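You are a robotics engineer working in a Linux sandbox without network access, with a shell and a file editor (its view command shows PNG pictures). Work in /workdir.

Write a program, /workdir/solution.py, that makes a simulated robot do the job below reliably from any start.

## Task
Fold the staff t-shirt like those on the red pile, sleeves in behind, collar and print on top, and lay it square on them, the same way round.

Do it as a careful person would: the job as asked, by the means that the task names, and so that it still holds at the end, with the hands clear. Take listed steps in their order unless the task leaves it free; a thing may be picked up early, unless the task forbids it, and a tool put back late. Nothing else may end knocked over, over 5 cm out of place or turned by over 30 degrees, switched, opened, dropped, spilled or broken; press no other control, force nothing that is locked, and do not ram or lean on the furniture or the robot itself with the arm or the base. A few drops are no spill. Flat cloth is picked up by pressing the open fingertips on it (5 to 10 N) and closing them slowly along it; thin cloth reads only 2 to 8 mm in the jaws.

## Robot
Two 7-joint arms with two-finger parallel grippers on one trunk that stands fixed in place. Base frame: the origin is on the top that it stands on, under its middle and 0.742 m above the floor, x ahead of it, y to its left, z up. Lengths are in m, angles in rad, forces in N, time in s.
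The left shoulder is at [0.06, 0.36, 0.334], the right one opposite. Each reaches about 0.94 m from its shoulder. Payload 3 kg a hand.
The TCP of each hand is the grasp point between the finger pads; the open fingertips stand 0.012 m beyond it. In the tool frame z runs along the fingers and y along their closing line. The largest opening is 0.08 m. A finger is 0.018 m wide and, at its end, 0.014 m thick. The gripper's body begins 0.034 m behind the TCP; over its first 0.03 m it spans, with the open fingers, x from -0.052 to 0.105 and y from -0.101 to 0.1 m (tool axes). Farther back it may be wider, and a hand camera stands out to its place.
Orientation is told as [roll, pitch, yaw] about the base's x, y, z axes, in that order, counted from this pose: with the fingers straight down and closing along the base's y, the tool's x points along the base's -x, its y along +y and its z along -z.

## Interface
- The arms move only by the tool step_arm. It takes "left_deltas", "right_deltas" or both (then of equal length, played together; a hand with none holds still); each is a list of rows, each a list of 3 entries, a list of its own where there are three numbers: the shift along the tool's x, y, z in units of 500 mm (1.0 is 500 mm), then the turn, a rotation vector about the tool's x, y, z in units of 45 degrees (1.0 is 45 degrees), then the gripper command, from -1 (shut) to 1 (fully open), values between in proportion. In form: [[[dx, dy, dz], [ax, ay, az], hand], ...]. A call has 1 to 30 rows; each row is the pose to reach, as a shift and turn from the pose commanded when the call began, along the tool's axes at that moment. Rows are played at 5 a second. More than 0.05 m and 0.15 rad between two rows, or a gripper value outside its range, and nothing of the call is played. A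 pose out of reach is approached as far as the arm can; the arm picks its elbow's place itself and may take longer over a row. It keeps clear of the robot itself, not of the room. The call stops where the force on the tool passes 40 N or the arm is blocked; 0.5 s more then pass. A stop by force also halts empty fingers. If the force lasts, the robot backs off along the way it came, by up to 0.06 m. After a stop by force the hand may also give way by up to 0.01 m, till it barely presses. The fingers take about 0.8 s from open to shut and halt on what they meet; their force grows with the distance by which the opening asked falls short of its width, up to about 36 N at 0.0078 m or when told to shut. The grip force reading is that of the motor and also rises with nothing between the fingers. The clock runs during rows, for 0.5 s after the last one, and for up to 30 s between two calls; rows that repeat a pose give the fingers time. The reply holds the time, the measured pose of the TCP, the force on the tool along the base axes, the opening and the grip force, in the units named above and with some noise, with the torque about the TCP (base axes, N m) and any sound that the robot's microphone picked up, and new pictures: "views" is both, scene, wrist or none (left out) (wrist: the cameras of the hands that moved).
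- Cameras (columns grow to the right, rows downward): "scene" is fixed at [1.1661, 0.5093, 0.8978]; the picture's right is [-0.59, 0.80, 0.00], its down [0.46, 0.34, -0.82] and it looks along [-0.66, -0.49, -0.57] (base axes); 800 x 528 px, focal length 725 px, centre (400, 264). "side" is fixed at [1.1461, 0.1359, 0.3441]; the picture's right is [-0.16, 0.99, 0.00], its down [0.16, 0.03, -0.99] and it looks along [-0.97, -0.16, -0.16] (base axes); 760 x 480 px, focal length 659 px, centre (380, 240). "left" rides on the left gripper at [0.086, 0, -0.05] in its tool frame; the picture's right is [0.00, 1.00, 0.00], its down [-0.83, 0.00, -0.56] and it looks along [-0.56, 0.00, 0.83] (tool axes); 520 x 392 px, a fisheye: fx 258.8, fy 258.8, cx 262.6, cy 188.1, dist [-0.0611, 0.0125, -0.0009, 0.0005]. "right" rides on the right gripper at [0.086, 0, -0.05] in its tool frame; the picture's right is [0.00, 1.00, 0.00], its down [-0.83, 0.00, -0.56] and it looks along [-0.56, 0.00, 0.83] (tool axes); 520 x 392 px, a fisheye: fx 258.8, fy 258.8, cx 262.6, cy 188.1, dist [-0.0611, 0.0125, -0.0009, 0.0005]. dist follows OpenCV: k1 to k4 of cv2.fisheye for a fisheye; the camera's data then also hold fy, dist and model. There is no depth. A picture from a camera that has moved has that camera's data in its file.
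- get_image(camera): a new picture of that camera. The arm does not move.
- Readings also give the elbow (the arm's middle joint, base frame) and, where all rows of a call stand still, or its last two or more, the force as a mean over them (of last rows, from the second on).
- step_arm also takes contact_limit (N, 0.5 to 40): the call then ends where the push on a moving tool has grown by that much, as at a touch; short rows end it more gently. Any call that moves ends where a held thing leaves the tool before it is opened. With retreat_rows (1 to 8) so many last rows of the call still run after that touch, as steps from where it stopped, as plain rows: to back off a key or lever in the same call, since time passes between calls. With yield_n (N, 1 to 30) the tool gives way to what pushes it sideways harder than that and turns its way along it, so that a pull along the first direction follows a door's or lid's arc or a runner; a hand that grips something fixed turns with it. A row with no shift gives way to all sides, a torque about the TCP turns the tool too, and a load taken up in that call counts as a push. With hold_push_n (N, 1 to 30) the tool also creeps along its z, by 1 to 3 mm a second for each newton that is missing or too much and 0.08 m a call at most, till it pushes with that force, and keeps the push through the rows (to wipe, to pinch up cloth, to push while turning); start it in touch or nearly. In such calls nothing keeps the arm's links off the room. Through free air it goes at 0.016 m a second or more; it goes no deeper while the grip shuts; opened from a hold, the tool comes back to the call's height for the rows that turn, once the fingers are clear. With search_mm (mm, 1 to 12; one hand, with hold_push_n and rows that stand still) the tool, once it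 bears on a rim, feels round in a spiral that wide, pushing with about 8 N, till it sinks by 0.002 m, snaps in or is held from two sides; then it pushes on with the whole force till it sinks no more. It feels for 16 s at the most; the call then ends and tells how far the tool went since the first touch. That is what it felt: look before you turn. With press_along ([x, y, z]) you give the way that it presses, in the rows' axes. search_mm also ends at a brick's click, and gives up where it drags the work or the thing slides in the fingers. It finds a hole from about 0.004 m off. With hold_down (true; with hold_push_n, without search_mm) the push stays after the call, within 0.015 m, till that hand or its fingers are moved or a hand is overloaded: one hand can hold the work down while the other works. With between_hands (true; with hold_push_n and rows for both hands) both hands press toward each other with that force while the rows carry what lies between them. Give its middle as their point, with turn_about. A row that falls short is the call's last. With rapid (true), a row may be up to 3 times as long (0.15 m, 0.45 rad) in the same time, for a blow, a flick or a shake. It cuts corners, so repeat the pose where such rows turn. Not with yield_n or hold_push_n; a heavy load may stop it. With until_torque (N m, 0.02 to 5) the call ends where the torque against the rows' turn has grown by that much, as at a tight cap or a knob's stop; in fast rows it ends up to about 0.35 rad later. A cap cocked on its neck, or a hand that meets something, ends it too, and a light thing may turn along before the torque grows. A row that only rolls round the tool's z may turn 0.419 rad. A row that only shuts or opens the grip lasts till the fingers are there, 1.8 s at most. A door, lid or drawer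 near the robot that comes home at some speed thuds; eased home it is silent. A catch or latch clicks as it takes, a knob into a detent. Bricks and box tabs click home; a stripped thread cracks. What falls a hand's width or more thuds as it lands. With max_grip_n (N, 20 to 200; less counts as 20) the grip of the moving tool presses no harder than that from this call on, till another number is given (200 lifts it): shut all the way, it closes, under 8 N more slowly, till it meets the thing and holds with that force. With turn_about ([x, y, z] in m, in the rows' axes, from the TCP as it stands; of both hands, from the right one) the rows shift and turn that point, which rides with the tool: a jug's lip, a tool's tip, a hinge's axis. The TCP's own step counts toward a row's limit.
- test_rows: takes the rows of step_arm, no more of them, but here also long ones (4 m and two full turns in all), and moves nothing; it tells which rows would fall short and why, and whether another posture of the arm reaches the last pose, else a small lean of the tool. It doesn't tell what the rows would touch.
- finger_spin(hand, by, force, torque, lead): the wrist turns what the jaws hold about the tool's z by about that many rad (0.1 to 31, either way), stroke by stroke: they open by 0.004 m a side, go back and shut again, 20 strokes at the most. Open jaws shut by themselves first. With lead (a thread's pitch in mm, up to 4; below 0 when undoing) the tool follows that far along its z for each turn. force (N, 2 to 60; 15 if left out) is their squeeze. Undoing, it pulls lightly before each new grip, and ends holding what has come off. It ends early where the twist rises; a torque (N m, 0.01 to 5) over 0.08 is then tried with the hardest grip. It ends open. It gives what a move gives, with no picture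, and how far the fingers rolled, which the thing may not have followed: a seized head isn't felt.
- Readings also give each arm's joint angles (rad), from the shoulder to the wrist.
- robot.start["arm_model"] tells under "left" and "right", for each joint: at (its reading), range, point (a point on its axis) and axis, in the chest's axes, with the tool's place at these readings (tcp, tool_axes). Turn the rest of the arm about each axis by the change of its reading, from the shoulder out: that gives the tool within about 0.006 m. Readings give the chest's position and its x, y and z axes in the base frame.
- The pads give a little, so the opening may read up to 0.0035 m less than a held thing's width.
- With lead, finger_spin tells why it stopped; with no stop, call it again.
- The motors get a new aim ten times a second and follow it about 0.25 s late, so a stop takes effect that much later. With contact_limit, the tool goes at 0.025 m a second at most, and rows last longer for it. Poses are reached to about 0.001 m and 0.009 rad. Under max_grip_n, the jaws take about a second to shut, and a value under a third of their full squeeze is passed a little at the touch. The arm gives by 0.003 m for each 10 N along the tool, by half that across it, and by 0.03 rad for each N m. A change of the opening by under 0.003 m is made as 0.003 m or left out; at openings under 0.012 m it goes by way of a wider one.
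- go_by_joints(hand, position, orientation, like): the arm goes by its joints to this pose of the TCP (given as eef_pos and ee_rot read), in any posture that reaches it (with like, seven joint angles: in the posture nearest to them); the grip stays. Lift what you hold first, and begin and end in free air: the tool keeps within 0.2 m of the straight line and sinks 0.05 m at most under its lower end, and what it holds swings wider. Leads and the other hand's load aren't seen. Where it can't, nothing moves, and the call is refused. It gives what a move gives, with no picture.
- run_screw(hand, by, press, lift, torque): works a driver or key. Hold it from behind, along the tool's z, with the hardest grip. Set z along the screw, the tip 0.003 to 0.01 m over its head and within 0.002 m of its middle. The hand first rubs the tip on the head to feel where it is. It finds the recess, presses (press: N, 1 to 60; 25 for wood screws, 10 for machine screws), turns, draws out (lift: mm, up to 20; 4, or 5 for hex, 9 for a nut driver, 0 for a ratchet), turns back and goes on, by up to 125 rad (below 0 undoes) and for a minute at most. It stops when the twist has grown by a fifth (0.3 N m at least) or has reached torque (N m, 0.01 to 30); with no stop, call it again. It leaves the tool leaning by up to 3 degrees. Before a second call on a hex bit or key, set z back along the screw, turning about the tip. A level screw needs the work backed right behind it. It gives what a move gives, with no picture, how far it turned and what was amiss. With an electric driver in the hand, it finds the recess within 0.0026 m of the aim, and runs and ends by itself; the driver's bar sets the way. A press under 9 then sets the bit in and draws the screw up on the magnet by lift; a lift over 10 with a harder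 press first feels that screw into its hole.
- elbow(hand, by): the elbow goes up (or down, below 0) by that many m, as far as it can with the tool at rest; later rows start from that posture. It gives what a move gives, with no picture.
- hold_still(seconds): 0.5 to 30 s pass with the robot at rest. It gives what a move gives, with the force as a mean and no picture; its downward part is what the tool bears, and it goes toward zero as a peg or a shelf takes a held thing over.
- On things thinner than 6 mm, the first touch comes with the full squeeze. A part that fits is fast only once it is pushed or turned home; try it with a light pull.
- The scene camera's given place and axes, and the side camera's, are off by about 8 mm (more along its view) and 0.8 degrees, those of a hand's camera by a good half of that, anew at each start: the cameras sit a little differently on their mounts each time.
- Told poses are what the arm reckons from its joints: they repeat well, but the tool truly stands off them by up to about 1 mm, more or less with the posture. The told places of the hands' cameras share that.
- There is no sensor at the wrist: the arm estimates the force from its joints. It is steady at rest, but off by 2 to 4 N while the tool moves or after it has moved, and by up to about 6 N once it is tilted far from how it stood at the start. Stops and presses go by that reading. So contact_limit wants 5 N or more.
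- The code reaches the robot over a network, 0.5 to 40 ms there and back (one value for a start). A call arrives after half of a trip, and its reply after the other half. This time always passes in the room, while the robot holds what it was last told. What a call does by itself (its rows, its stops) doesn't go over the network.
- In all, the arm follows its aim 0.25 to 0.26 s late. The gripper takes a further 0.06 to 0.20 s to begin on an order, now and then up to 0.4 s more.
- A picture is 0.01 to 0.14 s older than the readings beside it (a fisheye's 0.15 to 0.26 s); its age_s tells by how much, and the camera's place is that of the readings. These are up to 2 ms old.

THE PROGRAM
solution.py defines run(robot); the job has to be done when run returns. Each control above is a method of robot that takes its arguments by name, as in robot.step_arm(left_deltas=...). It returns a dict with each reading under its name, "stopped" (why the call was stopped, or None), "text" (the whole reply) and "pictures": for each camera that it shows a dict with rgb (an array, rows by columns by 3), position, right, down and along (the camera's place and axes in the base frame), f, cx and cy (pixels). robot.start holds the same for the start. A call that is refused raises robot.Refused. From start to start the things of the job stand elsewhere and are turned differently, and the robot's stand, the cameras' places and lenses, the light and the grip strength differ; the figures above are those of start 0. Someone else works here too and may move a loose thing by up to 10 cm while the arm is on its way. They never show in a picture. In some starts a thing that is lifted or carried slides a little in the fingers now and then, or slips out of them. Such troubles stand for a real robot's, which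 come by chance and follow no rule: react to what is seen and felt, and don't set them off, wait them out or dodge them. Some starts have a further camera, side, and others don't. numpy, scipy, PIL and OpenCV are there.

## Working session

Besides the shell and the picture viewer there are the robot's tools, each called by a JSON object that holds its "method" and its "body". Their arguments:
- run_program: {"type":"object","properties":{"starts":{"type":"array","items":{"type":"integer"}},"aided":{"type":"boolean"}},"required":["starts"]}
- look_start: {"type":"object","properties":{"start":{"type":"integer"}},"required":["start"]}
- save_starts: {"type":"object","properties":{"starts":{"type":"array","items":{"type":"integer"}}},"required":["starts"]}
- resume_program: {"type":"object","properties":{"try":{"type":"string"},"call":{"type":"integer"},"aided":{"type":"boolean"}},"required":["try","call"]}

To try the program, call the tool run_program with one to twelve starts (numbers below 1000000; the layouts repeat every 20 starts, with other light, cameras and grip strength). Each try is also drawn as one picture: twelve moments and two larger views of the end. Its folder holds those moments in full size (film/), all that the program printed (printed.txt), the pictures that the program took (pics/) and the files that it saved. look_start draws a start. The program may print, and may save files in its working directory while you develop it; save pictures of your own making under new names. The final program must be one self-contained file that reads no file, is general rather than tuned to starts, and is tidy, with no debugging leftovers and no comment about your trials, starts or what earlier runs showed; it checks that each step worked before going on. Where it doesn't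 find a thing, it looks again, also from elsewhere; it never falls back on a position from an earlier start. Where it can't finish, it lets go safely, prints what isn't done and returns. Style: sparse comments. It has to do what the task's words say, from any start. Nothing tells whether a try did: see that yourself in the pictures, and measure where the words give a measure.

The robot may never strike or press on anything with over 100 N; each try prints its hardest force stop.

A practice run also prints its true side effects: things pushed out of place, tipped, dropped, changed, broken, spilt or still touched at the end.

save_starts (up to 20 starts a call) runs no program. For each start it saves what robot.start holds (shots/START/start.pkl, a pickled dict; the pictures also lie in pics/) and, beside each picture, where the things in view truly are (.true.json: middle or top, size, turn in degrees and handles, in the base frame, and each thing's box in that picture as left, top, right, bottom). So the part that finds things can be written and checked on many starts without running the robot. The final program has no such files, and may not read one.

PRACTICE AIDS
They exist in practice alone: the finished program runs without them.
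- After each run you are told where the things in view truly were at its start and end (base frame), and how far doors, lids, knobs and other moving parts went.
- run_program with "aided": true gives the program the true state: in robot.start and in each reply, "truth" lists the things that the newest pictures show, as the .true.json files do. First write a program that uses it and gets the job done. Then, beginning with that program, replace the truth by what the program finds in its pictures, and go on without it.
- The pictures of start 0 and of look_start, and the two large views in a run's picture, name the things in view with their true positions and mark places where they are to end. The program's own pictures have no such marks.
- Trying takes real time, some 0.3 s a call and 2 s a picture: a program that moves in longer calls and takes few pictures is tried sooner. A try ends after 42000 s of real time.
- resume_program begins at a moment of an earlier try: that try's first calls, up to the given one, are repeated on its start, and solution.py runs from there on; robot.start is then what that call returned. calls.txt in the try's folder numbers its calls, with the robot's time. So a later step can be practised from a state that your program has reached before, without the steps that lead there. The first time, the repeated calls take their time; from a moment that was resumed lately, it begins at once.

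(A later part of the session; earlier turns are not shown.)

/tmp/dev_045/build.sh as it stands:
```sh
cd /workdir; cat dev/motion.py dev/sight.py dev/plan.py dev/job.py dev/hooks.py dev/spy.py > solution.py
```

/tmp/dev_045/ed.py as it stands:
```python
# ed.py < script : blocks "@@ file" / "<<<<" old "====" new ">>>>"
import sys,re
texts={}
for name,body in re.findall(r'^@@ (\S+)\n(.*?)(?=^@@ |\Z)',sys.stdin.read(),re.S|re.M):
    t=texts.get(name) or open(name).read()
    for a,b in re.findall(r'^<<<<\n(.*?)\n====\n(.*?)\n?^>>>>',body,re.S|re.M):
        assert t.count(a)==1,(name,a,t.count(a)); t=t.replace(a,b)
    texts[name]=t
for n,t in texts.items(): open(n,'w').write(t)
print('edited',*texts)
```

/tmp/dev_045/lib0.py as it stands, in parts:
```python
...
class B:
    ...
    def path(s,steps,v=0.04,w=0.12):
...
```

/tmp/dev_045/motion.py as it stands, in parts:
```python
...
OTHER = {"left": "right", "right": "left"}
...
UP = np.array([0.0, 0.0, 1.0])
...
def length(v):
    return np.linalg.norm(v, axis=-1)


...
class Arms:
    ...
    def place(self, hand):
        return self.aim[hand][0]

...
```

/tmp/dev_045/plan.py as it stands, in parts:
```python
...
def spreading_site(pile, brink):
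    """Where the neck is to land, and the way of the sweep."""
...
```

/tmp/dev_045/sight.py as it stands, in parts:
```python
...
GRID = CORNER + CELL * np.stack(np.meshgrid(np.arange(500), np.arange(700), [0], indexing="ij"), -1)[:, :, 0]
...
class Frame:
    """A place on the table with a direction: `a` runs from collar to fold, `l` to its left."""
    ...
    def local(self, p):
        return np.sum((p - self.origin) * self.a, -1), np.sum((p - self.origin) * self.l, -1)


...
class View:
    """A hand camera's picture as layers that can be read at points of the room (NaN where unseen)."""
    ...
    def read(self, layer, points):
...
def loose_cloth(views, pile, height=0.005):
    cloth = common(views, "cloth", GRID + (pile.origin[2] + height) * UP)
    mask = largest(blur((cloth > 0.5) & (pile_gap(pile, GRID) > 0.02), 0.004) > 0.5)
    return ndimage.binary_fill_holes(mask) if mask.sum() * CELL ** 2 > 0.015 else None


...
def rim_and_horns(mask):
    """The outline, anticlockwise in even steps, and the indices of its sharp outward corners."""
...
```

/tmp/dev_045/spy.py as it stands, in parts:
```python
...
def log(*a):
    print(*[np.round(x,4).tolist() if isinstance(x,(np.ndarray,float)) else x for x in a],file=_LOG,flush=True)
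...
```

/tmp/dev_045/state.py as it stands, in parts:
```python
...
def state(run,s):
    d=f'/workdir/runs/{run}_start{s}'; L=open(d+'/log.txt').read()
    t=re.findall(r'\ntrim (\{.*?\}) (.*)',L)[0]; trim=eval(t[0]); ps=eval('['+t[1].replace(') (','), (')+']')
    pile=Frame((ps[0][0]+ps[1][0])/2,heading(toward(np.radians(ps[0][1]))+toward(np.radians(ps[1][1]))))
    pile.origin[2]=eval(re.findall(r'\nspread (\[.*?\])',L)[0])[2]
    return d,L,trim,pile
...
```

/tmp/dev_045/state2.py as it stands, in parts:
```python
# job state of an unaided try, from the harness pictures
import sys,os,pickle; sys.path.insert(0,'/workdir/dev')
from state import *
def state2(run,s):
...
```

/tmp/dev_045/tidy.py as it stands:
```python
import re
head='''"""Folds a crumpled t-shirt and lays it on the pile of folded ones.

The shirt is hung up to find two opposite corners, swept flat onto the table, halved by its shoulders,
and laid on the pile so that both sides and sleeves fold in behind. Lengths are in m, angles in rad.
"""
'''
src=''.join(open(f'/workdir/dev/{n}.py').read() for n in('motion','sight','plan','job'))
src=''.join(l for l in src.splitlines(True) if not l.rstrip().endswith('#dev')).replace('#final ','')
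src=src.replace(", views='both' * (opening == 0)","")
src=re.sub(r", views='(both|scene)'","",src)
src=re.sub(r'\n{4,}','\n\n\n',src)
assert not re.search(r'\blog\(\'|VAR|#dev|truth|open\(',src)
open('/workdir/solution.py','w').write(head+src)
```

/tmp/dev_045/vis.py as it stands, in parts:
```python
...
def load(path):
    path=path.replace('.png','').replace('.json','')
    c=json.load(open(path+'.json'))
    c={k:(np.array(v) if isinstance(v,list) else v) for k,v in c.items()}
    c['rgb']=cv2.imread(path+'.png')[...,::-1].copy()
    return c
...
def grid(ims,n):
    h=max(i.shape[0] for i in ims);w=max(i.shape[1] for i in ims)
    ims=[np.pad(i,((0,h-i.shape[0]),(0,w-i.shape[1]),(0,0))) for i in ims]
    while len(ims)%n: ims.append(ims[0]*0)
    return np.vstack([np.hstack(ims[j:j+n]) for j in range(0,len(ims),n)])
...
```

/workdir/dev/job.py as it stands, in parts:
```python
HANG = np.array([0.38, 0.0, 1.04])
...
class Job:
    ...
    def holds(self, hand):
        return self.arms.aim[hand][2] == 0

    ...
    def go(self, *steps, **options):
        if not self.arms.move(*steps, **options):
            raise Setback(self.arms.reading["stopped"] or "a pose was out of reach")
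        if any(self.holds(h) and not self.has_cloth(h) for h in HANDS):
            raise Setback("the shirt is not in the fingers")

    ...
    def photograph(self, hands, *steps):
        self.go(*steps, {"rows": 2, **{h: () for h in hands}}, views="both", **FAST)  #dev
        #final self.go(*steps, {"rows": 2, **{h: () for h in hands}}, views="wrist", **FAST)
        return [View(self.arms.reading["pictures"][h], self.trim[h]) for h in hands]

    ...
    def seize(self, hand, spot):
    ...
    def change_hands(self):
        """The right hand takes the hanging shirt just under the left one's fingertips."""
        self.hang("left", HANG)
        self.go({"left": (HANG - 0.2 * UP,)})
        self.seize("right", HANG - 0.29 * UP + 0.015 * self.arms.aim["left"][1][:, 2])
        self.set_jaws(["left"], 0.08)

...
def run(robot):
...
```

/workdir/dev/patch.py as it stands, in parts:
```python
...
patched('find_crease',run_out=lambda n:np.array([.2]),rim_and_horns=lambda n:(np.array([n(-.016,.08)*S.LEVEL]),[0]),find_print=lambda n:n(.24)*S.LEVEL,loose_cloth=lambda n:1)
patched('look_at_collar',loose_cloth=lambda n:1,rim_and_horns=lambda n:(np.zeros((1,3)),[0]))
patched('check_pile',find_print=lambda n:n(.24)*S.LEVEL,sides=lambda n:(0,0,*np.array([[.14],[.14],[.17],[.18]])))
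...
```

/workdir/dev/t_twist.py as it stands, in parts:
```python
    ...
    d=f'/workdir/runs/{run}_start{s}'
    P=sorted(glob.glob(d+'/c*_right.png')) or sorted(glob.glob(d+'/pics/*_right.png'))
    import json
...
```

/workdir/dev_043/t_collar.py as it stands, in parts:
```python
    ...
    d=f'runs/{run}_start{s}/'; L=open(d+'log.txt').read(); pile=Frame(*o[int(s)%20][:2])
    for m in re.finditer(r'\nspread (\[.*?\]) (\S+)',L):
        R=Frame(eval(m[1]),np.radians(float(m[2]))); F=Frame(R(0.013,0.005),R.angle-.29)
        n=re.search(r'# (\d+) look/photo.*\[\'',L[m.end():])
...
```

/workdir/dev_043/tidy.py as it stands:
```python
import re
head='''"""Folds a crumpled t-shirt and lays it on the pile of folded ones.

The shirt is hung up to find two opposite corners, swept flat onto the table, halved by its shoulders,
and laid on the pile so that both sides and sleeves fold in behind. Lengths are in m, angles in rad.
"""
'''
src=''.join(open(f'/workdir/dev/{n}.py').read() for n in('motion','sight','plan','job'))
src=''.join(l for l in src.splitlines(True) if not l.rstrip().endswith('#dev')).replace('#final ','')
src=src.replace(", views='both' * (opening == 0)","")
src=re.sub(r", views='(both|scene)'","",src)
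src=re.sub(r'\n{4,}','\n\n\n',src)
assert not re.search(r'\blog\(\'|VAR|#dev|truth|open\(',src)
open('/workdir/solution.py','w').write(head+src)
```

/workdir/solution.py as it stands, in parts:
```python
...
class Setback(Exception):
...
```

View /workdir/v/a.jpg

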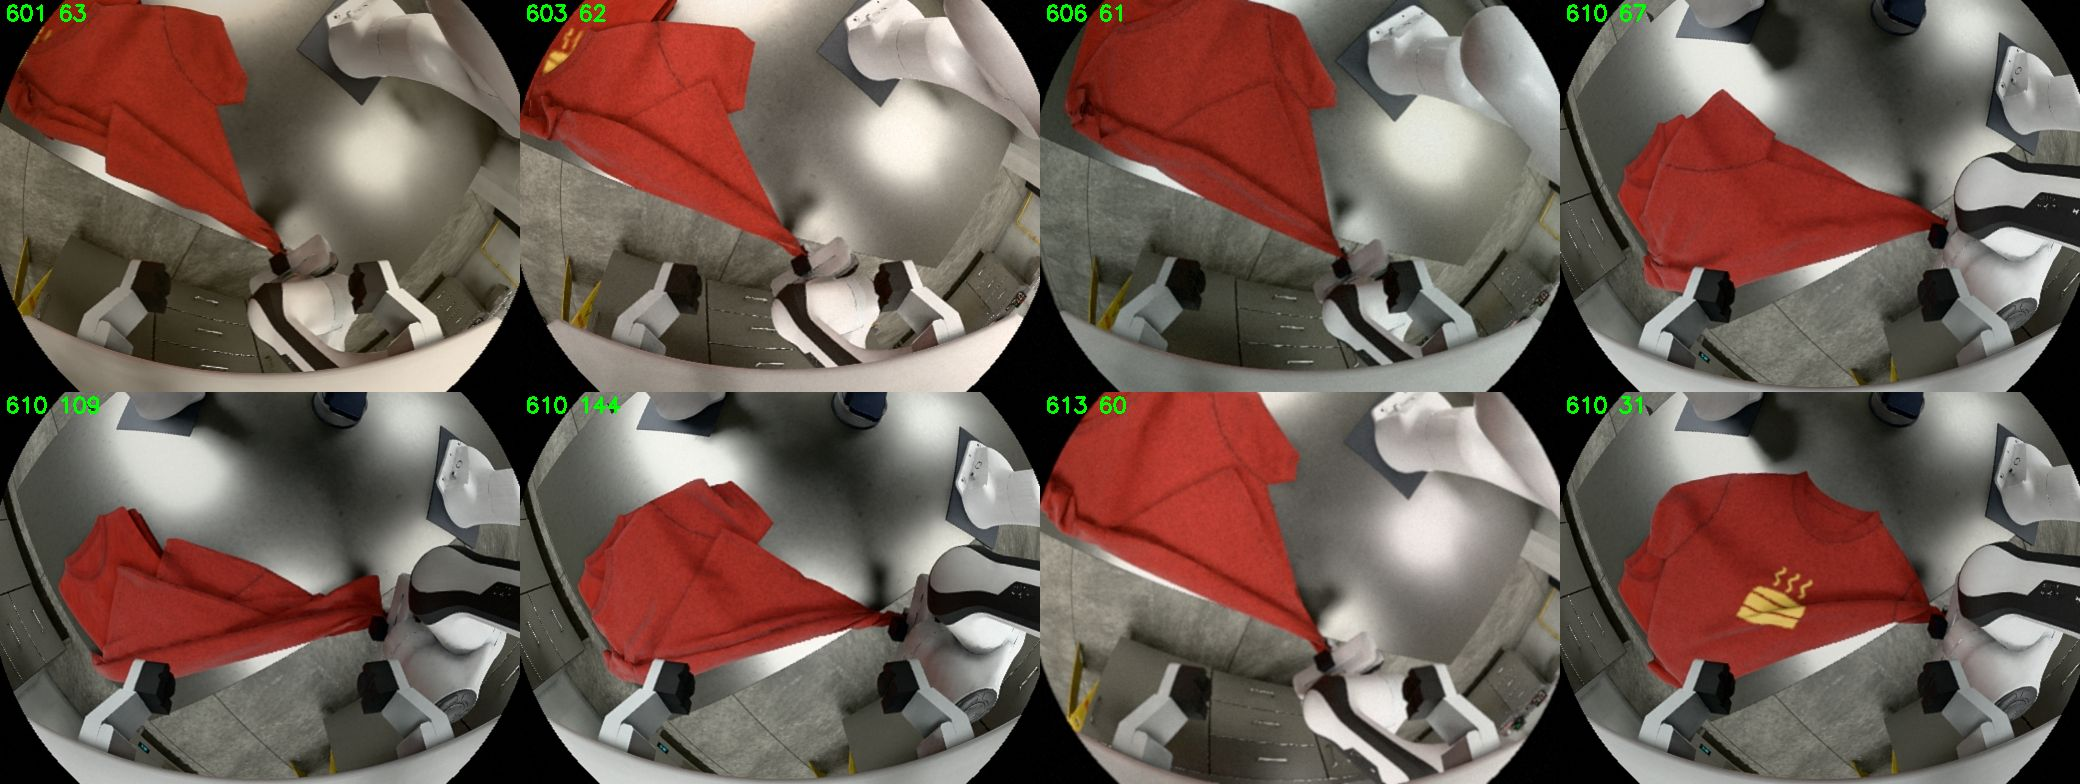

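```bash
cd /workdir && python3 - <<'E'
import sys; sys.path.insert(0,'/workdir/dev')
from state2 import *
def rep(tag,v,pile,site):
    m=loose_cloth([v],pile); rim,h=rim_and_horns(m); a,l=site.local(rim[h])
    print(tag,'horn d %.3f'%length(rim[h]-site(0,.09)).min(),'cloth d',[round(length(GRID[m]-site(*q)).min(),3) for q in((0.03,-.2),(0.06,-.2),(0.08,-.2),(.1,-.2))])
for s,n in((601,63),(603,62),(606,61),(610,67),(610,109),(610,144),(613,60),(615,59),(610,31)):
    d,L,trim,pile=state('049',s)
    o,ang=re.findall(r'\nspread (\[.*?\]) (\S+)',L)[0]; r=Frame(eval(o),np.radians(float(ang))); site=Frame(r(.013,.005),r.angle-.33)
    f=sorted(f for f in glob.glob(d+'/c*_right.png') if n-2<=int(f.split('/')[-1][1:4])<=n)[-1]
    rep((s,n),View(load(f),trim['right']),pile,site)
d,trim,pile,b=state2('046',12326); r=spreading_site(pile,b); site=Frame(r(0.013,0.005),r.angle-.33)
for p in ['129','170','261','302','348']: rep(p,View(load(d+f'/pics/{p}_right.png'),trim['right']),pile,site)
E
for r in 029 030 036 037 042 049; do for d in runs/${r}_start*; do grep -m1 '^corner' $d/log.txt | awk '{print $4}'; done; done | sort | uniq -c | tr '\n' ' '; grep -n "def take_lowest" -A16 dev/job.py
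```

```text
(601, 63) horn d 0.144 cloth d [np.float64(0.005), np.float64(0.005), np.float64(0.005), np.float64(0.005)]
(603, 62) horn d 0.168 cloth d [np.float64(0.003), np.float64(0.003), np.float64(0.003), np.float64(0.003)]
(606, 61) horn d 0.147 cloth d [np.float64(0.006), np.float64(0.006), np.float64(0.006), np.float64(0.006)]
(610, 67) horn d 0.202 cloth d [np.float64(0.007), np.float64(0.007), np.float64(0.007), np.float64(0.007)]
(610, 109) horn d 0.117 cloth d [np.float64(0.095), np.float64(0.069), np.float64(0.049), np.float64(0.03)]
(610, 144) horn d 0.127 cloth d [np.float64(0.007), np.float64(0.007), np.float64(0.007), np.float64(0.007)]
(613, 60) horn d 0.166 cloth d [np.float64(0.003), np.float64(0.003), np.float64(0.003), np.float64(0.003)]
(615, 59) horn d 0.140 cloth d [np.float64(0.005), np.float64(0.005), np.float64(0.005), np.float64(0.005)]
(610, 31) horn d 0.047 cloth d [np.float64(0.007), np.float64(0.007), np.float64(0.007), np.float64(0.007)]
129 horn d 0.036 cloth d [np.float64(0.326), np.float64(0.331), np.float64(0.332), np.float64(0.326)]
170 horn d 0.192 cloth d [np.float64(0.002), np.float64(0.002), np.float64(0.002), np.float64(0.002)]
261 horn d 0.040 cloth d [np.float64(0.039), np.float64(0.013), np.float64(0.002), np.float64(0.002)]
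302 horn d 0.185 cloth d [np.float64(0.002), np.float64(0.002), np.float64(0.002), np.float64(0.002)]
348 horn d 0.166 cloth d [np.float64(0.002), np.float64(0.002), np.float64(0.002), np.float64(0.002)]
      1 0.305]      12 0.315]       5 0.31]      15 0.325]      21 0.32]       6 0.335]       8 0.33] 205:    def take_lowest(self, hand):
206-        eye = HANG * LEVEL + 0.265 * UP
207-        poses = [camera_pose(eye - 0.31 * way, eye + 0.065 * UP, np.cross(UP, way)) for way in APPROACHES[hand]]
208-        for lower in (0, 0.2, 0.4):
209-            if lower:
210-                self.go({OTHER[hand]: (HANG - lower * UP,)})
211-            views = [self.photograph([hand], {hand: pose})[0] for pose in poses]
212-            corner, bulge = lowest_corner(views, eye + 0.035 * UP)
213-            log('corner',corner,bulge)  #dev
214-            if corner is not None and corner[2] < 0.43:
215-                spot = corner + 0.024 * UP
216-                self.seize(hand, spot)
217-                return length(self.arms.place(OTHER[hand]) - spot), bulge
218-        raise Setback("no hanging corner is in view")
219-
220-    def seize(self, hand, spot):
221-        for way in APPROACHES[hand][::-1]:
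```

```bash
cd /workdir && python3 dev/ed.py <<'E'
@@ dev/job.py
<<<<
        for lower in (0, 0.2, 0.4):
            if lower:
                self.go({OTHER[hand]: (HANG - lower * UP,)})
            views = [self.photograph([hand], {hand: pose})[0] for pose in poses]
====
        for _ in range(4):
            top = self.arms.place(OTHER[hand])
            views = [self.photograph([hand], {hand: pose})[0] for pose in poses]
>>>>
<<<<
            if corner is not None and corner[2] < 0.43:
                spot = corner + 0.024 * UP
                self.seize(hand, spot)
                return length(self.arms.place(OTHER[hand]) - spot), bulge
====
            # Seen from well below, the outlines do not tell where the corner is.
            too_high = 0.2 if corner is None else corner[2] - 0.28
            if too_high < 0.08:
                spot = corner + 0.024 * UP
                self.seize(hand, spot)
                return length(top - spot), bulge
            self.go({OTHER[hand]: (top - min(too_high, top[2] - 0.64) * UP,)})
>>>>
<<<<
        self.by_hem = not found and np.all(length(rim[horns] - site(0, 0.09)) > 0.1)
====
        # Swept the wrong way round, the shirt lies wide with a plain edge where the collar should be.
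        wide = length(GRID[cloth] - site(0.03, -0.2)).min() < 0.03
        self.by_hem = wide and not found and np.all(length(rim[horns] - site(0, 0.09)) > 0.1)
>>>>
<<<<
        if self.by_hem and self.holds("left"):
            self.change_hands()
        self.by_hem = False
====
        by_hem, self.by_hem = self.by_hem, False
        if by_hem and self.holds("left"):
            self.change_hands()
>>>>
<<<<
                    if str(setback) == previous:
====
                    if str(setback) == previous and not self.by_hem:
>>>>
E
sed -i "s/patched('look_at_collar',loose_cloth=lambda n:1,/patched('look_at_collar',loose_cloth=lambda n:np.ones((500,700),bool),/" dev/patch.py
sh dev/build.sh && python3 dev/fake.py 5 && tail -3 /tmp/fk/log.txt | cut -c1-200
```

```text
edited dev/job.py
Attempt 1: the shirt is held by its hem.
5 254 115 15.1
   state ([-0.34, -0.37, -0.45, 2.35, -0.17, 1.13, -0.99], [0.0, 0.0, 0.0]) ([-0.15, 0.35, 0.18, 1.36, -0.04, 1.91, 0.04], [0.0, 0.0, 0.0]) real 0.0
insist the shirt is not in the middle of the pile [0.0, 0.0] [0.033, 0.028]
insist the shirt sticks out over the pile [0.005, 0.005, -0.0025, 0.0075] [0.031, 0.03, 0.035, 0.034]
```

{"method": "run_program", "body": {"starts": [603,615,601,610], "aided": true}}

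```text
start 603: the program ran to its end; ended at 401 s after 155 calls; force stops 0; side effects: none; picture: runs/050_start603/film.png
truly, at the start (base frame, m): staff t-shirt middle [0.396, 0.178, 0.039], its own corners (two of the hem, then the upper outer ends) [[0.373, 0.27, 0.0], [0.417, 0.17, -0.003], [0.259, 0.237, 0.007], [0.444, 0.256, -0.003]], the middle of its top edge [0.382, 0.064, 0.0], 12% lying open; folded staff t-shirt middle [0.344, -0.167, 0.025], turned 89.0 degrees; folded staff t-shirt middle [0.349, -0.161, 0.005], turned 86.0 degrees
truly, at the end (base frame, m): staff t-shirt middle [0.418, 0.016, 0.019], its own corners (two of the hem, then the upper outer ends) [[0.266, 0.195, -0.002], [0.35, -0.211, 0.036], [0.444, -0.151, 0.04], [0.325, 0.228, 0.002]], the middle of its top edge [0.243, -0.014, 0.02], 47% lying open
Attempt 1: the shirt is held by its hem.
Attempt 2: the shirt did not spread out.
Attempt 3: the shirt did not spread out.
Attempt 4: the print is not on top.
Not done: the shirt does not lie neatly folded on the pile.

start 615: the program ran to its end; ended at 313 s after 116 calls; force stops 0; side effects: none; picture: runs/050_start615/film.png
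truly, at the start (base frame, m): staff t-shirt middle [0.374, 0.199, 0.037], its own corners (two of the hem, then the upper outer ends) [[0.345, 0.288, -0.002], [0.395, 0.192, -0.005], [0.233, 0.248, 0.005], [0.417, 0.28, -0.005]], the middle of its top edge [0.368, 0.085, -0.002], 12% lying open; folded staff t-shirt middle [0.329, -0.141, 0.023], turned 117.0 degrees; folded staff t-shirt middle [0.331, -0.133, 0.004], turned 115.0 degrees
truly, at the end (base frame, m): staff t-shirt middle [0.448, 0.188, 0.015], its own corners (two of the hem, then the upper outer ends) [[0.479, -0.186, 0.043], [0.367, 0.008, 0.044], [0.352, 0.514, 0.005], [0.31, 0.081, -0.005]], the middle of its top edge [0.406, 0.437, -0.004], 29% lying open
Attempt 1: the shirt is held by its hem.
Attempt 2: the shirt is held by its hem.
Attempt 3: the shirt did not spread out.
Attempt 4: the shirt did not spread out.
Not done: the shirt does not lie neatly folded on the pile.

start 601: the program ran to its end; ended at 331 s after 126 calls; force stops 0; side effects: none; picture: runs/050_start601/film.png
truly, at the start (base frame, m): staff t-shirt middle [0.405, 0.124, 0.038], its own corners (two of the hem, then the upper outer ends) [[0.393, 0.218, -0.001], [0.424, 0.114, -0.004], [0.276, 0.199, 0.006], [0.462, 0.196, -0.005]], the middle of its top edge [0.377, 0.013, -0.001], 12% lying open; folded staff t-shirt middle [0.348, -0.193, 0.024], turned 82.0 degrees; folded staff t-shirt middle [0.355, -0.188, 0.004], turned 79.0 degrees
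truly, at the end (base frame, m): staff t-shirt middle [0.382, 0.163, 0.052], its own corners (two of the hem, then the upper outer ends) [[0.493, 0.156, -0.004], [0.353, 0.148, -0.004], [0.304, 0.189, 0.106], [0.348, 0.115, -0.005]], the middle of its top edge [0.329, 0.187, 0.062], 10% lying open
Attempt 1: the shirt is held by its hem.
Attempt 2: the shirt is held by its hem.
Attempt 3: the sleeve is twisted.
Attempt 4: the sleeve is twisted.
Not done: the shirt does not lie neatly folded on the pile.

start 610: the program ran to its end; ended at 453 s after 175 calls; force stops 0; side effects: none; picture: runs/050_start610/film.png
truly, at the start (base frame, m): staff t-shirt middle [0.314, 0.011, 0.039], its own corners (two of the hem, then the upper outer ends) [[0.237, 0.065, 0.0], [0.335, 0.018, -0.003], [0.172, -0.034, 0.007], [0.3, 0.101, -0.004]], the middle of its top edge [0.377, -0.085, 0.0], 12% lying open; folded staff t-shirt middle [0.54, -0.328, 0.024], turned 136.0 degrees; folded staff t-shirt middle [0.539, -0.32, 0.005], turned 134.0 degrees
truly, at the end (base frame, m): staff t-shirt middle [0.541, -0.317, 0.045], its own corners (two of the hem, then the upper outer ends) [[0.457, -0.385, 0.042], [0.428, -0.381, 0.041], [0.529, -0.408, 0.046], [0.464, -0.323, 0.035]], the middle of its top edge [0.416, -0.451, 0.036], 29% lying open
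Attempt 1: the shirt is held by its hem.
Attempt 2: the shirt is held by its hem.
```

```bash
cd /workdir; python3 - <<'E'
import sys,glob,cv2,re,numpy as np; sys.path.insert(0,'/workdir/dev')
from vis import grid,load
ims=[]
for s in(603,615,601,610):
    d=f'/workdir/runs/050_start{s}'; L=open(d+'/log.txt').read().split('\n'); print('==',s); k=0
    for l in L:
        if l.startswith('   truth'): t=eval(l[9:])
        if l.startswith('# ') and 'photograph' in l: n=int(l.split()[1])
        if re.match('corner|span|swing|SETBACK|slope',l): print('  ',l[:100], np.round(t['own_corners'],2).tolist() if l[:4]=='span' else '')
        if l.startswith('collar'):
            k+=1; print('  ',n,l,np.round(t['own_corners'],2).tolist())
            if k in(2,3,4):
                f=[f for f in glob.glob(f'{d}/c{n:03d}_[rl]*.png') if abs(load(f)['position'][1])<.6][0]
                im=cv2.imread(f); cv2.putText(im,f'{s} {n}',(5,20),0,.7,(0,255,0),2); ims.append(im)
cv2.imwrite('/workdir/v/a.jpg',grid(ims,3),[1,80])
E
```

```text
== 603
   corner [0.3888, 0.0887, 0.305] [0.0205, -0.0896, 0.0] 
   span 0.7166 [[0.37, 0.13, 0.31], [0.42, -0.02, 0.51], [0.39, -0.02, 1.04], [0.39, -0.07, 0.41]]
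   swing left 1 0.0212 
   25 collar 0.9248 [[0.5, -0.22, 0.04], [0.33, 0.02, -0.0], [0.53, 0.5, 0.01], [0.19, -0.02, 0.04]]
   SETBACK 0 the shirt is held by its hem 
   corner [0.4143, 0.0404, 0.43] [-0.0064, 0.0013, 0.0] 
   corner [0.4134, 0.0278, 0.285] [-0.008, -0.0113, 0.0] 
   span 0.5826 [[0.41, 0.04, 0.28], [0.35, 0.03, 0.45], [0.34, 0.03, 0.76], [0.43, -0.03, 0.42]]
   corner [0.4376, -0.0142, 0.295] [-0.0357, 0.0277, 0.0] 
   span 0.7234 [[0.36, 0.01, 1.05], [0.38, 0.1, 0.65], [0.43, -0.01, 0.29], [0.43, 0.08, 0.5]]
   swing left 2 0.0197 
   63 collar 2.5 [[0.53, 0.51, 0.06], [0.41, 0.1, 0.0], [0.55, -0.23, 0.01], [0.29, 0.06, -0.0]]
   SETBACK 1 the shirt did not spread out 
   corner [0.4406, -0.0586, 0.29] [-0.0736, 0.0897, 0.0] 
   span 0.7309 [[0.43, -0.06, 0.5], [0.44, -0.07, 0.29], [0.35, 0.04, 0.35], [0.4, -0.0, 1.04]]
   swing left 1 0.0263 
   87 collar 2.5 [[0.32, 0.03, 0.01], [0.46, -0.24, 0.04], [0.17, -0.03, 0.03], [0.52, 0.49, 0.02]]
   SETBACK 2 the shirt did not spread out 
   corner [0.4264, -0.0856, 0.395] [-0.0062, 0.0704, 0.0] 
   corner [0.4232, -0.0804, 0.29] [-0.0271, 0.087, 0.0] 
   span 0.6178 [[0.4, 0.04, 0.3], [0.42, -0.07, 0.29], [0.4, 0.02, 0.64], [0.37, 0.07, 0.7]]
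   corner [0.443, 0.0502, 0.31] [-0.1026, -0.092, 0.0] 
   span 0.7106 [[0.43, -0.02, 0.68], [0.39, -0.01, 1.06], [0.35, 0.01, 0.49], [0.43, -0.0, 0.31]]
   swing right 1 0.1328 
   130 collar 1.2068 [[0.38, -0.02, 0.01], [0.46, -0.21, 0.04], [0.18, -0.0, 0.01], [0.53, 0.51, -0.0]]
   slope 0.3606 
   134 collar 1.4241 [[0.38, -0.01, -0.0], [0.45, -0.2, 0.04], [0.18, 0.01, 0.0], [0.52, 0.45, -0.13]]
   SETBACK 3 the print is not on top 
== 615
   corner [0.4483, 0.0611, 0.32] [-0.0371, -0.0675, 0.0] 
   span 0.702 [[0.45, 0.09, 0.32], [0.45, 0.0, 0.53], [0.39, -0.02, 1.03], [0.42, -0.0, 0.41]]
   swing left 1 0.0631 
   24 collar 0.8693 [[0.51, -0.18, 0.04], [0.34, 0.03, 0.03], [0.5, 0.53, 0.01], [0.21, -0.02, -0.0]]
   SETBACK 0 the shirt is held by its hem 
   corner [0.396, 0.0875, 0.45] [-0.003, -0.009, 0.0] 
   corner [0.3823, 0.0955, 0.27] [0.0077, -0.0679, 0.0] 
   span 0.5839 [[0.39, 0.09, 0.27], [0.36, -0.01, 0.42], [0.36, 0.03, 0.73], [0.39, -0.04, 0.39]]
   corner [0.4314, -0.022, 0.31] [-0.0161, 0.0274, 0.0] 
   span 0.7082 [[0.36, -0.01, 1.03], [0.34, 0.04, 0.66], [0.42, 0.01, 0.31], [0.38, 0.03, 0.52]]
   swing left 2 0.0023 
   59 collar 2.5 [[0.51, 0.55, 0.04], [0.24, 0.21, -0.0], [0.43, -0.15, 0.04], [0.24, 0.09, -0.0]]
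   SETBACK 1 the shirt is held by its hem 
   corner [0.4523, 0.0023, 0.47] [-0.001, 0.0071, 0.0] 
   corner [0.4566, -0.0098, 0.3] [-0.0321, 0.0224, 0.0] 
   span 0.5316 [[0.36, 0.04, 0.72], [0.45, -0.06, 0.62], [0.43, -0.04, 0.3], [0.33, 0.01, 0.48]]
   corner [0.4579, -0.0539, 0.325] [-0.0276, 0.0485, 0.0] 
   span 0.6975 [[0.46, -0.05, 0.31], [0.42, 0.08, 0.51], [0.38, -0.04, 1.03], [0.36, 0.01, 0.58]]
   swing left 2 0.0033 
   95 collar 2.5 [[0.5, -0.2, 0.04], [0.39, 0.0, 0.04], [0.5, 0.55, 0.0], [0.32, 0.1, -0.0]]
   SETBACK 2 the shirt did not spread out 
   corner [0.4847, -0.0384, 0.31] [-0.0642, 0.0495, 0.0] 
   span 0.7148 [[0.48, -0.04, 0.3], [0.39, -0.04, 0.5], [0.38, -0.04, 1.04], [0.42, -0.02, 0.57]]
   swing left 1 0.0357 
   111 collar 2.5 [[0.47, -0.19, 0.04], [0.36, 0.01, 0.04], [0.49, 0.55, 0.01], [0.31, 0.09, -0.0]]
   SETBACK 3 the shirt did not spread out 
== 601
   corner [0.4555, 0.0193, 0.325] [-0.0562, -0.0222, 0.0] 
   span 0.6954 [[0.44, 0.06, 0.32], [0.36, -0.02, 0.54], [0.37, -0.02, 1.03], [0.36, -0.02, 0.42]]
   swing left 1 0.0603 
   27 collar 0.6213 [[0.41, -0.2, 0.04], [0.35, -0.01, -0.0], [0.54, 0.5, 0.03], [0.2, -0.04, 0.01]]
   SETBACK 0 the shirt is held by its hem 
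   corner [0.4113, 0.0826, 0.45] [-0.0053, -0.006, 0.0] 
   corner [0.4081, 0.0794, 0.29] [0.0028, -0.067, 0.0] 
   span 0.5623 [[0.41, 0.08, 0.27], [0.41, 0.02, 0.49], [0.34, -0.0, 0.75], [0.39, -0.04, 0.38]]
   corner [0.4759, -0.037, 0.32] [-0.0764, 0.0642, 0.0] 
   span 0.7036 [[0.36, -0.02, 1.05], [0.31, -0.0, 0.65], [0.48, -0.04, 0.32], [0.35, 0.03, 0.55]]
   swing left 1 0.0401 
   64 collar 2.5 [[0.52, 0.52, 0.03], [0.28, 0.13, 0.01], [0.28, 0.05, 0.0], [0.25, 0.17, -0.0]]
   SETBACK 1 the shirt is held by its hem 
   corner [0.4407, 0.0592, 0.445] [-0.0035, -0.0189, 0.0] 
   corner [0.4422, 0.007, 0.32] [-0.038, -0.0041, 0.0] 
   span 0.5347 [[0.35, 0.02, 0.74], [0.48, 0.03, 0.67], [0.42, -0.03, 0.31], [0.35, -0.02, 0.51]]
   corner [0.4507, -0.0123, 0.32] [-0.0418, 0.0199, 0.0] 
   span 0.6997 [[0.44, 0.01, 0.31], [0.35, -0.05, 0.52], [0.37, -0.04, 1.03], [0.38, -0.01, 0.49]]
   swing left 1 0.0287 
   100 collar 1.4881 [[0.43, -0.23, 0.04], [0.35, -0.03, -0.0], [0.53, 0.51, 0.0], [0.22, 0.0, -0.0]]
   SETBACK 2 the sleeve is twisted 
   corner [0.4838, -0.0366, 0.32] [-0.0647, 0.0168, 0.0] 
   span 0.7047 [[0.49, -0.05, 0.32], [0.37, -0.03, 0.5], [0.38, -0.04, 1.04], [0.39, -0.1, 0.5]]
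   swing left 1 0.0506 
   116 collar 1.543 [[0.42, -0.23, 0.04], [0.34, -0.03, -0.0], [0.52, 0.51, 0.0], [0.21, 0.01, -0.0]]
   SETBACK 3 the sleeve is twisted 
== 610
   corner [0.4621, 0.0333, 0.32] [-0.0558, -0.037, 0.0] 
   span 0.7016 [[0.45, 0.07, 0.32], [0.38, -0.03, 0.53], [0.38, -0.01, 1.04], [0.37, -0.03, 0.42]]
   swing left 1 0.0664 
   29 collar 0.8513 [[0.74, -0.38, -0.05], [0.4, -0.33, 0.04], [0.38, 0.22, 0.02], [0.32, -0.4, -0.0]]
   SETBACK 0 the shirt is held by its hem 
   corner [0.4073, 0.0945, 0.435] [-0.0202, -0.0295, 0.0] 
   corner [0.367, 0.0594, 0.29] [0.0321, -0.0248, 0.0] 
   span 0.5742 [[0.36, 0.05, 0.28], [0.46, 0.02, 0.49], [0.34, 0.04, 0.75], [0.47, -0.04, 0.41]]
   corner [0.4508, -0.027, 0.29] [-0.0526, 0.0418, 0.0] 
   span 0.7299 [[0.36, -0.02, 1.04], [0.37, 0.11, 0.62], [0.45, -0.03, 0.29], [0.43, 0.05, 0.53]]
   swing left 1 0.0287 
   66 collar 2.5 [[0.38, 0.25, 0.03], [0.32, -0.19, 0.0], [0.74, -0.42, -0.03], [0.26, -0.22, -0.0]]
   SETBACK 1 the shirt is held by its hem 
   corner [0.435, 0.0574, 0.465] [-0.0004, -0.0036, 0.0] 
   corner [0.4418, 0.0668, 0.285] [-0.0326, -0.0552, 0.0] 
   span 0.5535 [[0.36, 0.04, 0.74], [0.41, -0.04, 0.58], [0.45, 0.08, 0.28], [0.36, 0.03, 0.48]]
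   corner [0.4702, 0.0423, 0.28] [-0.0472, -0.0347, 0.0] 
   span 0.7427 [[0.46, 0.05, 0.28], [0.38, -0.06, 0.51], [0.35, 0.02, 1.04], [0.46, -0.07, 0.41]]
   swing left 1 0.0576 
   103 collar 0.7426 [[0.73, -0.41, -0.04], [0.4, -0.33, 0.04], [0.38, 0.22, 0.06], [0.32, -0.4, -0.0]]
   slope 0.3718 
   107 collar 0.7788 [[0.73, -0.41, -0.04], [0.4, -0.33, 0.04], [0.42, 0.18, -0.09], [0.32, -0.4, -0.0]]
```

View /workdir/v/a.jpg

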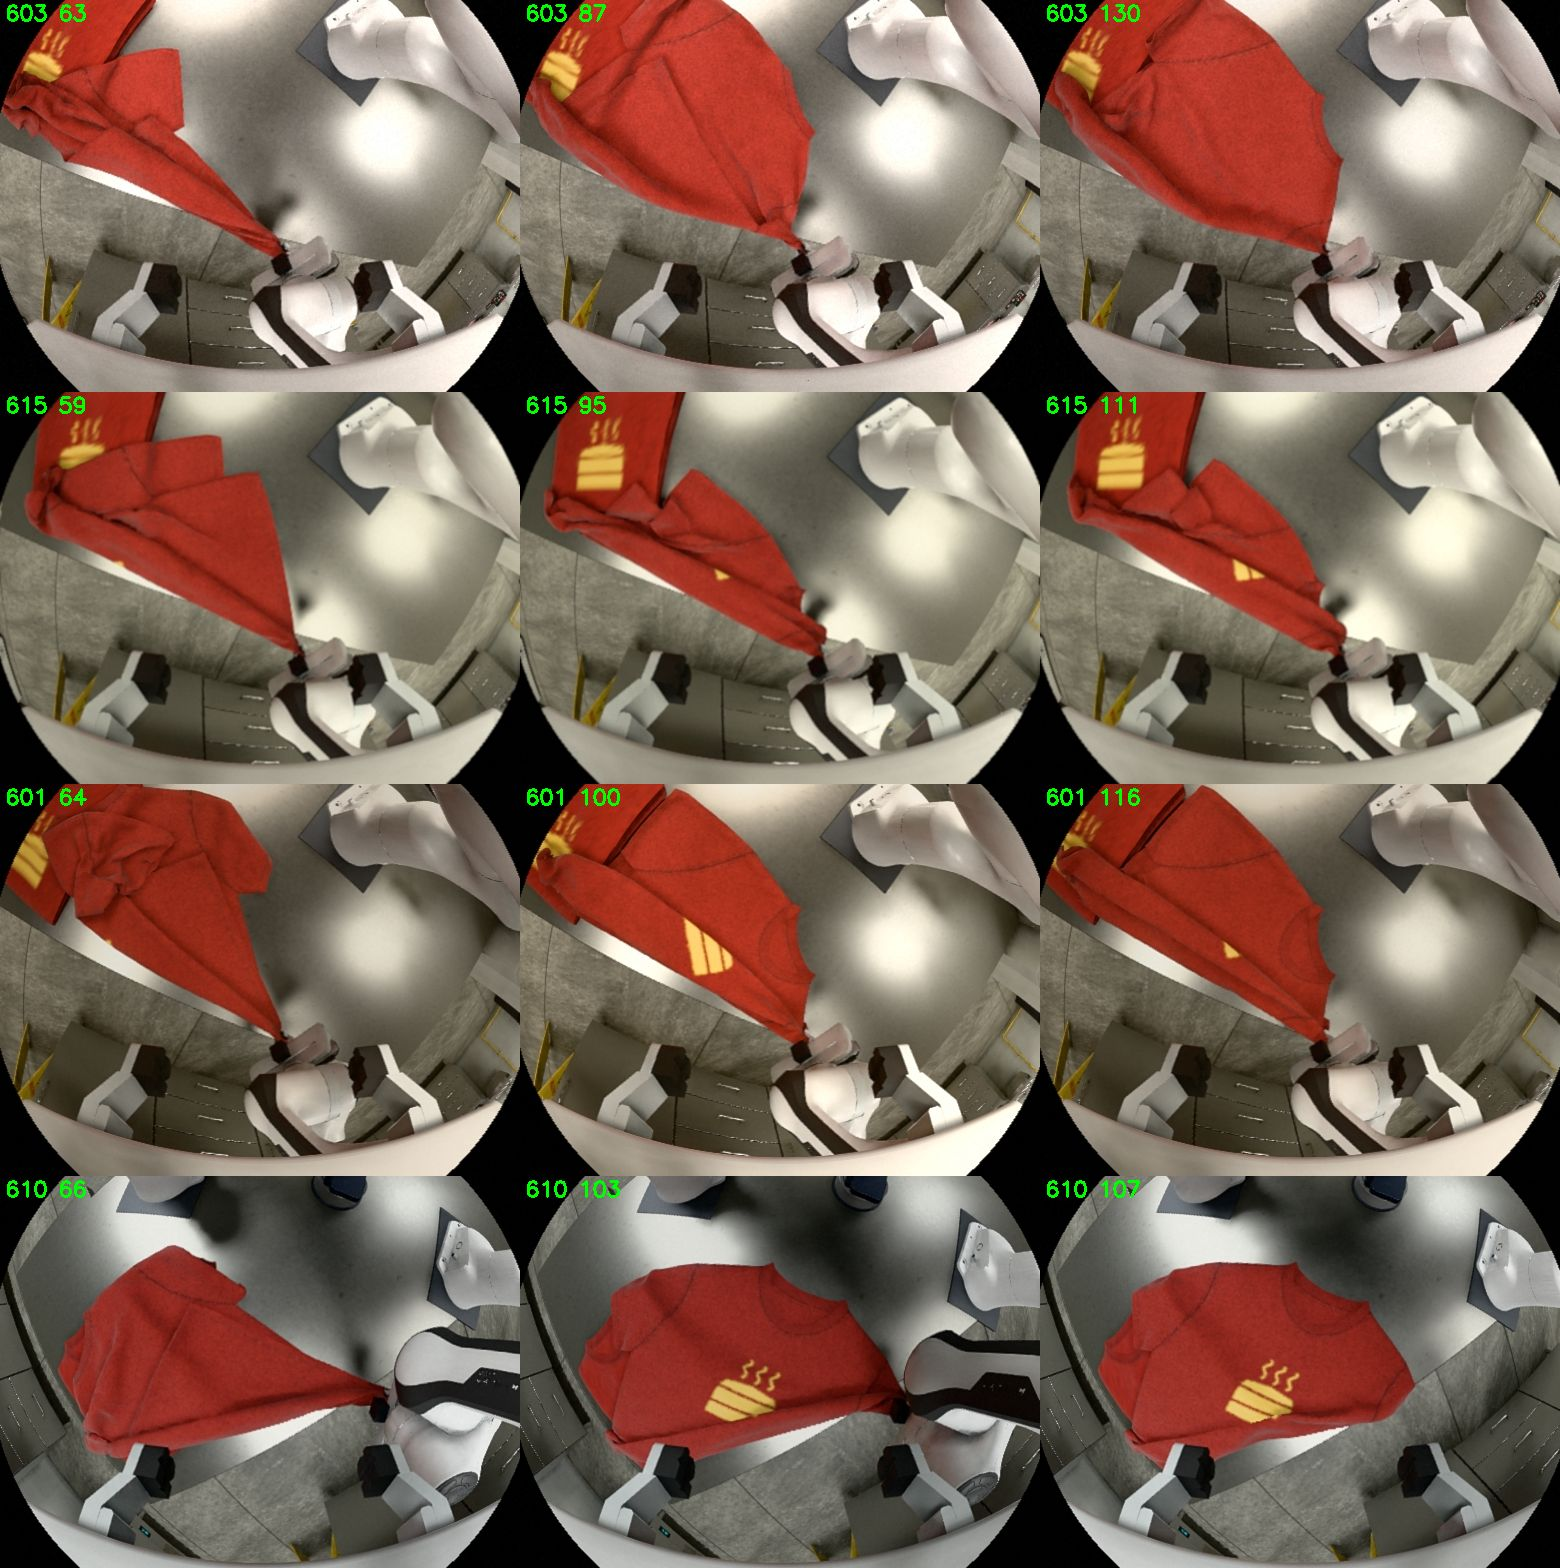

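```bash
cd /workdir && python3 dev/ed.py <<'E'
@@ dev/job.py
<<<<
        if neck and (neck.origin - site.origin) @ self.brink.a > 0.025:
            raise Setback("the sleeve is twisted")
        if not neck or neck.local(p)[1] < 0.235:
            if neck or self.attempt % 2:
====
        twisted = not neck or (neck.origin - site.origin) @ self.brink.a > 0.025
        if twisted or neck.local(p)[1] < 0.235:
            if self.attempt or not twisted:
>>>>
<<<<
        """The sleeve is kept for another sweep unless both shoulders lie open."""
====
        """Unless both shoulders lie open, the sleeve is kept for another sweep or put down for a new grip."""
>>>>
E
python3 dev/tidy.py && awk 'length>120' solution.py | wc -l && python3 dev/fake.py 5 16 && FAR=1 python3 dev/fake.py 17 && cp solution.py solution_051.py && (python3 -m pyflakes solution.py 2>/dev/null; diff solution_045.py solution.py)
```

```text
edited dev/job.py
0
5 204 94 10.1
16 193 89 11.1
  IK 69 [] left 3 3 0.007 0.04 [0.49, -0.11, 0.1] [0.1, 0.9, 0.7, 2.3, 0.0, -0.6, -1.6]
17 234 103 13.2
556c556,557
< BACK_LENGTH = 0.66
---
> APPROACHES = {h: toward(-SIDE[h] * np.radians([92, 148, 120])) for h in HANDS}
> ASIDE = {h: (np.array([0.36, 0.69 * SIDE[h], 0.36]), -0.3 * SIDE[h]) for h in HANDS}
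577c578,579
<         self.attempt, self.laid = 0, False
---
>         self.by_hem = self.halved = self.laid = False
>         self.attempt = 0
636,637c638
<         aside = {h: (np.array([0.36, 0.69 * SIDE[h], 0.36]), -0.3 * SIDE[h]) for h in free}
<         steps = self.route(*filter(None, [rise, aside | station]))
---
>         steps = self.route(*filter(None, [rise, {h: ASIDE[h] for h in free} | station]))
670c671,673
<             self.go(*self.route({h: (kept_clear(h, spot + 0.134 * UP), *yaw_and_tilt(turn))}), **FAST)
---
>             other = self.arms.place(OTHER[h])
>             make_way = ASIDE if other[2] > 0.2 and length(other - ASIDE[OTHER[h]][0]) > 0.1 else {}
>             self.go(*self.route(make_way | {h: (kept_clear(h, spot + 0.134 * UP), *yaw_and_tilt(turn))}), **FAST)
748,752c751,754
<         eye, ways = HANG * LEVEL + 0.265 * UP, toward(-SIDE[hand] * np.radians([92, 148, 120]))
<         poses = [camera_pose(eye - 0.31 * way, eye + 0.065 * UP, np.cross(UP, way)) for way in ways]
<         for lower in (0, 0.2, 0.4):
<             if lower:
<                 self.go({OTHER[hand]: (HANG - lower * UP,)})
---
>         eye = HANG * LEVEL + 0.265 * UP
>         poses = [camera_pose(eye - 0.31 * way, eye + 0.065 * UP, np.cross(UP, way)) for way in APPROACHES[hand]]
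>         for _ in range(4):
>             top = self.arms.place(OTHER[hand])
755,760c757,767
<             if corner is not None:
<                 break
<         else:
<             raise Setback("no hanging corner is in view")
<         spot = corner + 0.024 * UP
<         for way in ways[::-1]:
---
>             # Seen from well below, the outlines do not tell where the corner is.
>             too_high = 0.2 if corner is None else corner[2] - 0.28
>             if too_high < 0.08:
>                 spot = corner + 0.024 * UP
>                 self.seize(hand, spot)
>                 return length(top - spot), bulge
>             self.go({OTHER[hand]: (top - min(too_high, top[2] - 0.64) * UP,)})
>         raise Setback("no hanging corner is in view")
> 
>     def seize(self, hand, spot):
>         for way in APPROACHES[hand][::-1]:
765c772
<                 return length(self.arms.place(OTHER[hand]) - spot), bulge
---
>                 return
767c774,781
<         raise Setback("the hanging corner was missed")
---
>         raise Setback("the hanging shirt was missed")
> 
>     def change_hands(self):
>         """The right hand takes the hanging shirt just under the left one's fingertips."""
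>         self.hang("left", HANG)
>         self.go({"left": (HANG - 0.2 * UP,)})
>         self.seize("right", HANG - 0.29 * UP + 0.015 * self.arms.aim["left"][1][:, 2])
>         self.set_jaws(["left"], 0.08)
781c795
<         if bulge @ toward(3.6) < 0.035:
---
>         if bulge @ toward(3.84) + 0.6 * length(bulge) < 0.04:
816a831,833
>         by_hem, self.by_hem = self.by_hem, False
>         if by_hem and self.holds("left"):
>             self.change_hands()
824c841
<             if span > 0.66:
---
>             if span > 0.675:
859c876,882
<         found = None if cloth is None else find_collar(cloth, site)
---
>         if cloth is None:
>             return None, None
>         rim, horns = rim_and_horns(cloth)
>         found = find_collar(cloth, site)
>         # Swept the wrong way round, the shirt lies wide with a plain edge where the collar should be.
>         wide = length(GRID[cloth] - site(0.03, -0.2)).min() < 0.03
>         self.by_hem = wide and not found and np.all(length(rim[horns] - site(0, 0.09)) > 0.1)
863c886
<         """The sleeve is kept for another sweep unless both shoulders lie open."""
---
>         """Unless both shoulders lie open, the sleeve is kept for another sweep or put down for a new grip."""
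866,868c889,894
<         if not neck or neck.local(p)[1] < 0.235:
<             if neck or self.attempt % 2:
<                 inward = kept_clear("left", p - 0.12 * self.brink.a + 0.03 * UP)
---
>         if self.by_hem:
>             raise Setback("the shirt is held by its hem")
>         twisted = not neck or (neck.origin - site.origin) @ self.brink.a > 0.025
>         if twisted or neck.local(p)[1] < 0.235:
>             if self.attempt or not twisted:
>                 inward = kept_clear("left", p - 0.15 * self.brink.a + 0.03 * UP)
925,926c951,952
<     def take_crease(self):
<         """Both hands pinch both layers where the left side is to fold under; returns half the length."""
---
>     def find_crease(self):
>         """The grips along the line where the left side is to fold under, and half the shirt's length."""
949,950c975
<         self.pinch(grips, 0.064, thickness=BOTH_LAYERS)
<         return fold / 2 - 0.002
---
>         return grips, fold / 2 - 0.002
1013,1014c1038,1040
<         site, self.spread_on = self.spread_on, None
<         if not site:
---
>         # A shirt that lies spread or halved gets one more try from there.
>         site, halved, self.spread_on, self.halved = self.spread_on, self.halved, None, False
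>         if not site and not halved:
1018,1020c1044,1051
<         next_site = halving_site(self.pile, self.brink)
<         self.halve(next_site, self.take_shoulders(site, next_site))
<         self.lay_on_pile(self.take_crease())
---
>         if not halved:
>             next_site = halving_site(self.pile, self.brink)
>             self.halve(next_site, self.take_shoulders(site, next_site))
>         grips, middle = self.find_crease()
>         self.halved = not halved
>         self.pinch(grips, 0.064, thickness=BOTH_LAYERS)
>         self.halved = False
>         self.lay_on_pile(middle)
1052c1083
<                     if str(setback) == previous:
---
>                     if str(setback) == previous and not self.by_hem:
```

{"method": "run_program", "body": {"starts": [248163,735926,61475,820341,397513,154780,906205,473627,38889,652731,581957,219998]}}

```text
start 248163: the simulator could not run this start; take another

start 735926: the simulator could not run this start; take another

start 61475: the simulator could not run this start; take another

start 820341: the simulator could not run this start; take another

start 397513: the simulator could not run this start; take another

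start 154780: the simulator could not run this start; take another

start 906205: the simulator could not run this start; take another

start 473627: the simulator could not run this start; take another

start 38889: the simulator could not run this start; take another

start 652731: the simulator could not run this start; take another

start 581957: the simulator could not run this start; take another

start 219998: the simulator could not run this start; take another
```

```bash
cd /workdir; df -h /workdir /tmp; free -m; du -sh runs shots; ls -d runs/05[1-9]* 2>/dev/null | head; for d in runs/051_start248163; do ls -la $d 2>/dev/null; tail -3 $d/calls.txt 2>/dev/null; done; cmp solution.py solution_051.py && python3 -c "import solution; print('imports')"
```

```text
Filesystem      Size  Used Avail Use% Mounted on
/dev/vda        252G   20G   62G  24% /
/dev/vda        252G   20G   62G  24% /
               total        used        free      shared  buff/cache   available
Mem:            3984         406        3516          13         328        3577
Swap:              0           0           0
16G	runs
822M	shots
runs/051_start154780
runs/051_start219998
runs/051_start248163
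runs/051_start38889
runs/051_start397513
runs/051_start473627
runs/051_start581957
runs/051_start61475
runs/051_start652731
runs/051_start735926
total 80
drwxr-xr-x   4 agent agent  4096 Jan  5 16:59 .
drwxr-xr-x 326 agent agent 12288 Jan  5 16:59 ..
drwxr-xr-x   2 agent agent  4096 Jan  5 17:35 .link
drwxr-xr-x   2 agent agent  4096 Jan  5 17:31 pics
-rw-r--r--   1 agent agent     0 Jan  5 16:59 printed.txt
-rw-r--r--   1 agent agent 55299 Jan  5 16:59 solution.py
imports
```

```bash
cd /workdir && for d in runs/051_start*; do f=$(ls -t $d/pics/*.png | head -1); echo $d $(basename $f) $(date -r $f +%T) "printed: $(cat $d/printed.txt)"; done; dmesg 2>/dev/null | tail -5; uptime; python3 - <<'E'
import resource,subprocess
subprocess.run(['python3','dev/fake.py','5']); print('peak MB',resource.getrusage(resource.RUSAGE_CHILDREN).ru_maxrss//1024)
E
```

```text
runs/051_start154780 000_left.png 00:00:00 printed: 
runs/051_start219998 000_left.png 00:00:00 printed: 
runs/051_start248163 000_left.png 00:00:00 printed: 
runs/051_start38889 000_left.png 00:00:00 printed: 
runs/051_start397513 000_left.png 00:00:00 printed: 
runs/051_start473627 000_left.png 00:00:00 printed: 
runs/051_start581957 000_left.png 00:00:00 printed: 
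runs/051_start61475 000_left.png 00:00:00 printed: 
runs/051_start652731 000_left.png 00:00:00 printed: 
runs/051_start735926 000_left.png 00:00:00 printed: 
runs/051_start820341 000_left.png 00:00:00 printed: 
runs/051_start906205 000_left.png 00:00:00 printed: 
 17:36:14 up 1 day, 18:56,  0 users,  load average: 0.08, 0.04, 0.06
5 204 94 13.1
peak MB 207
```

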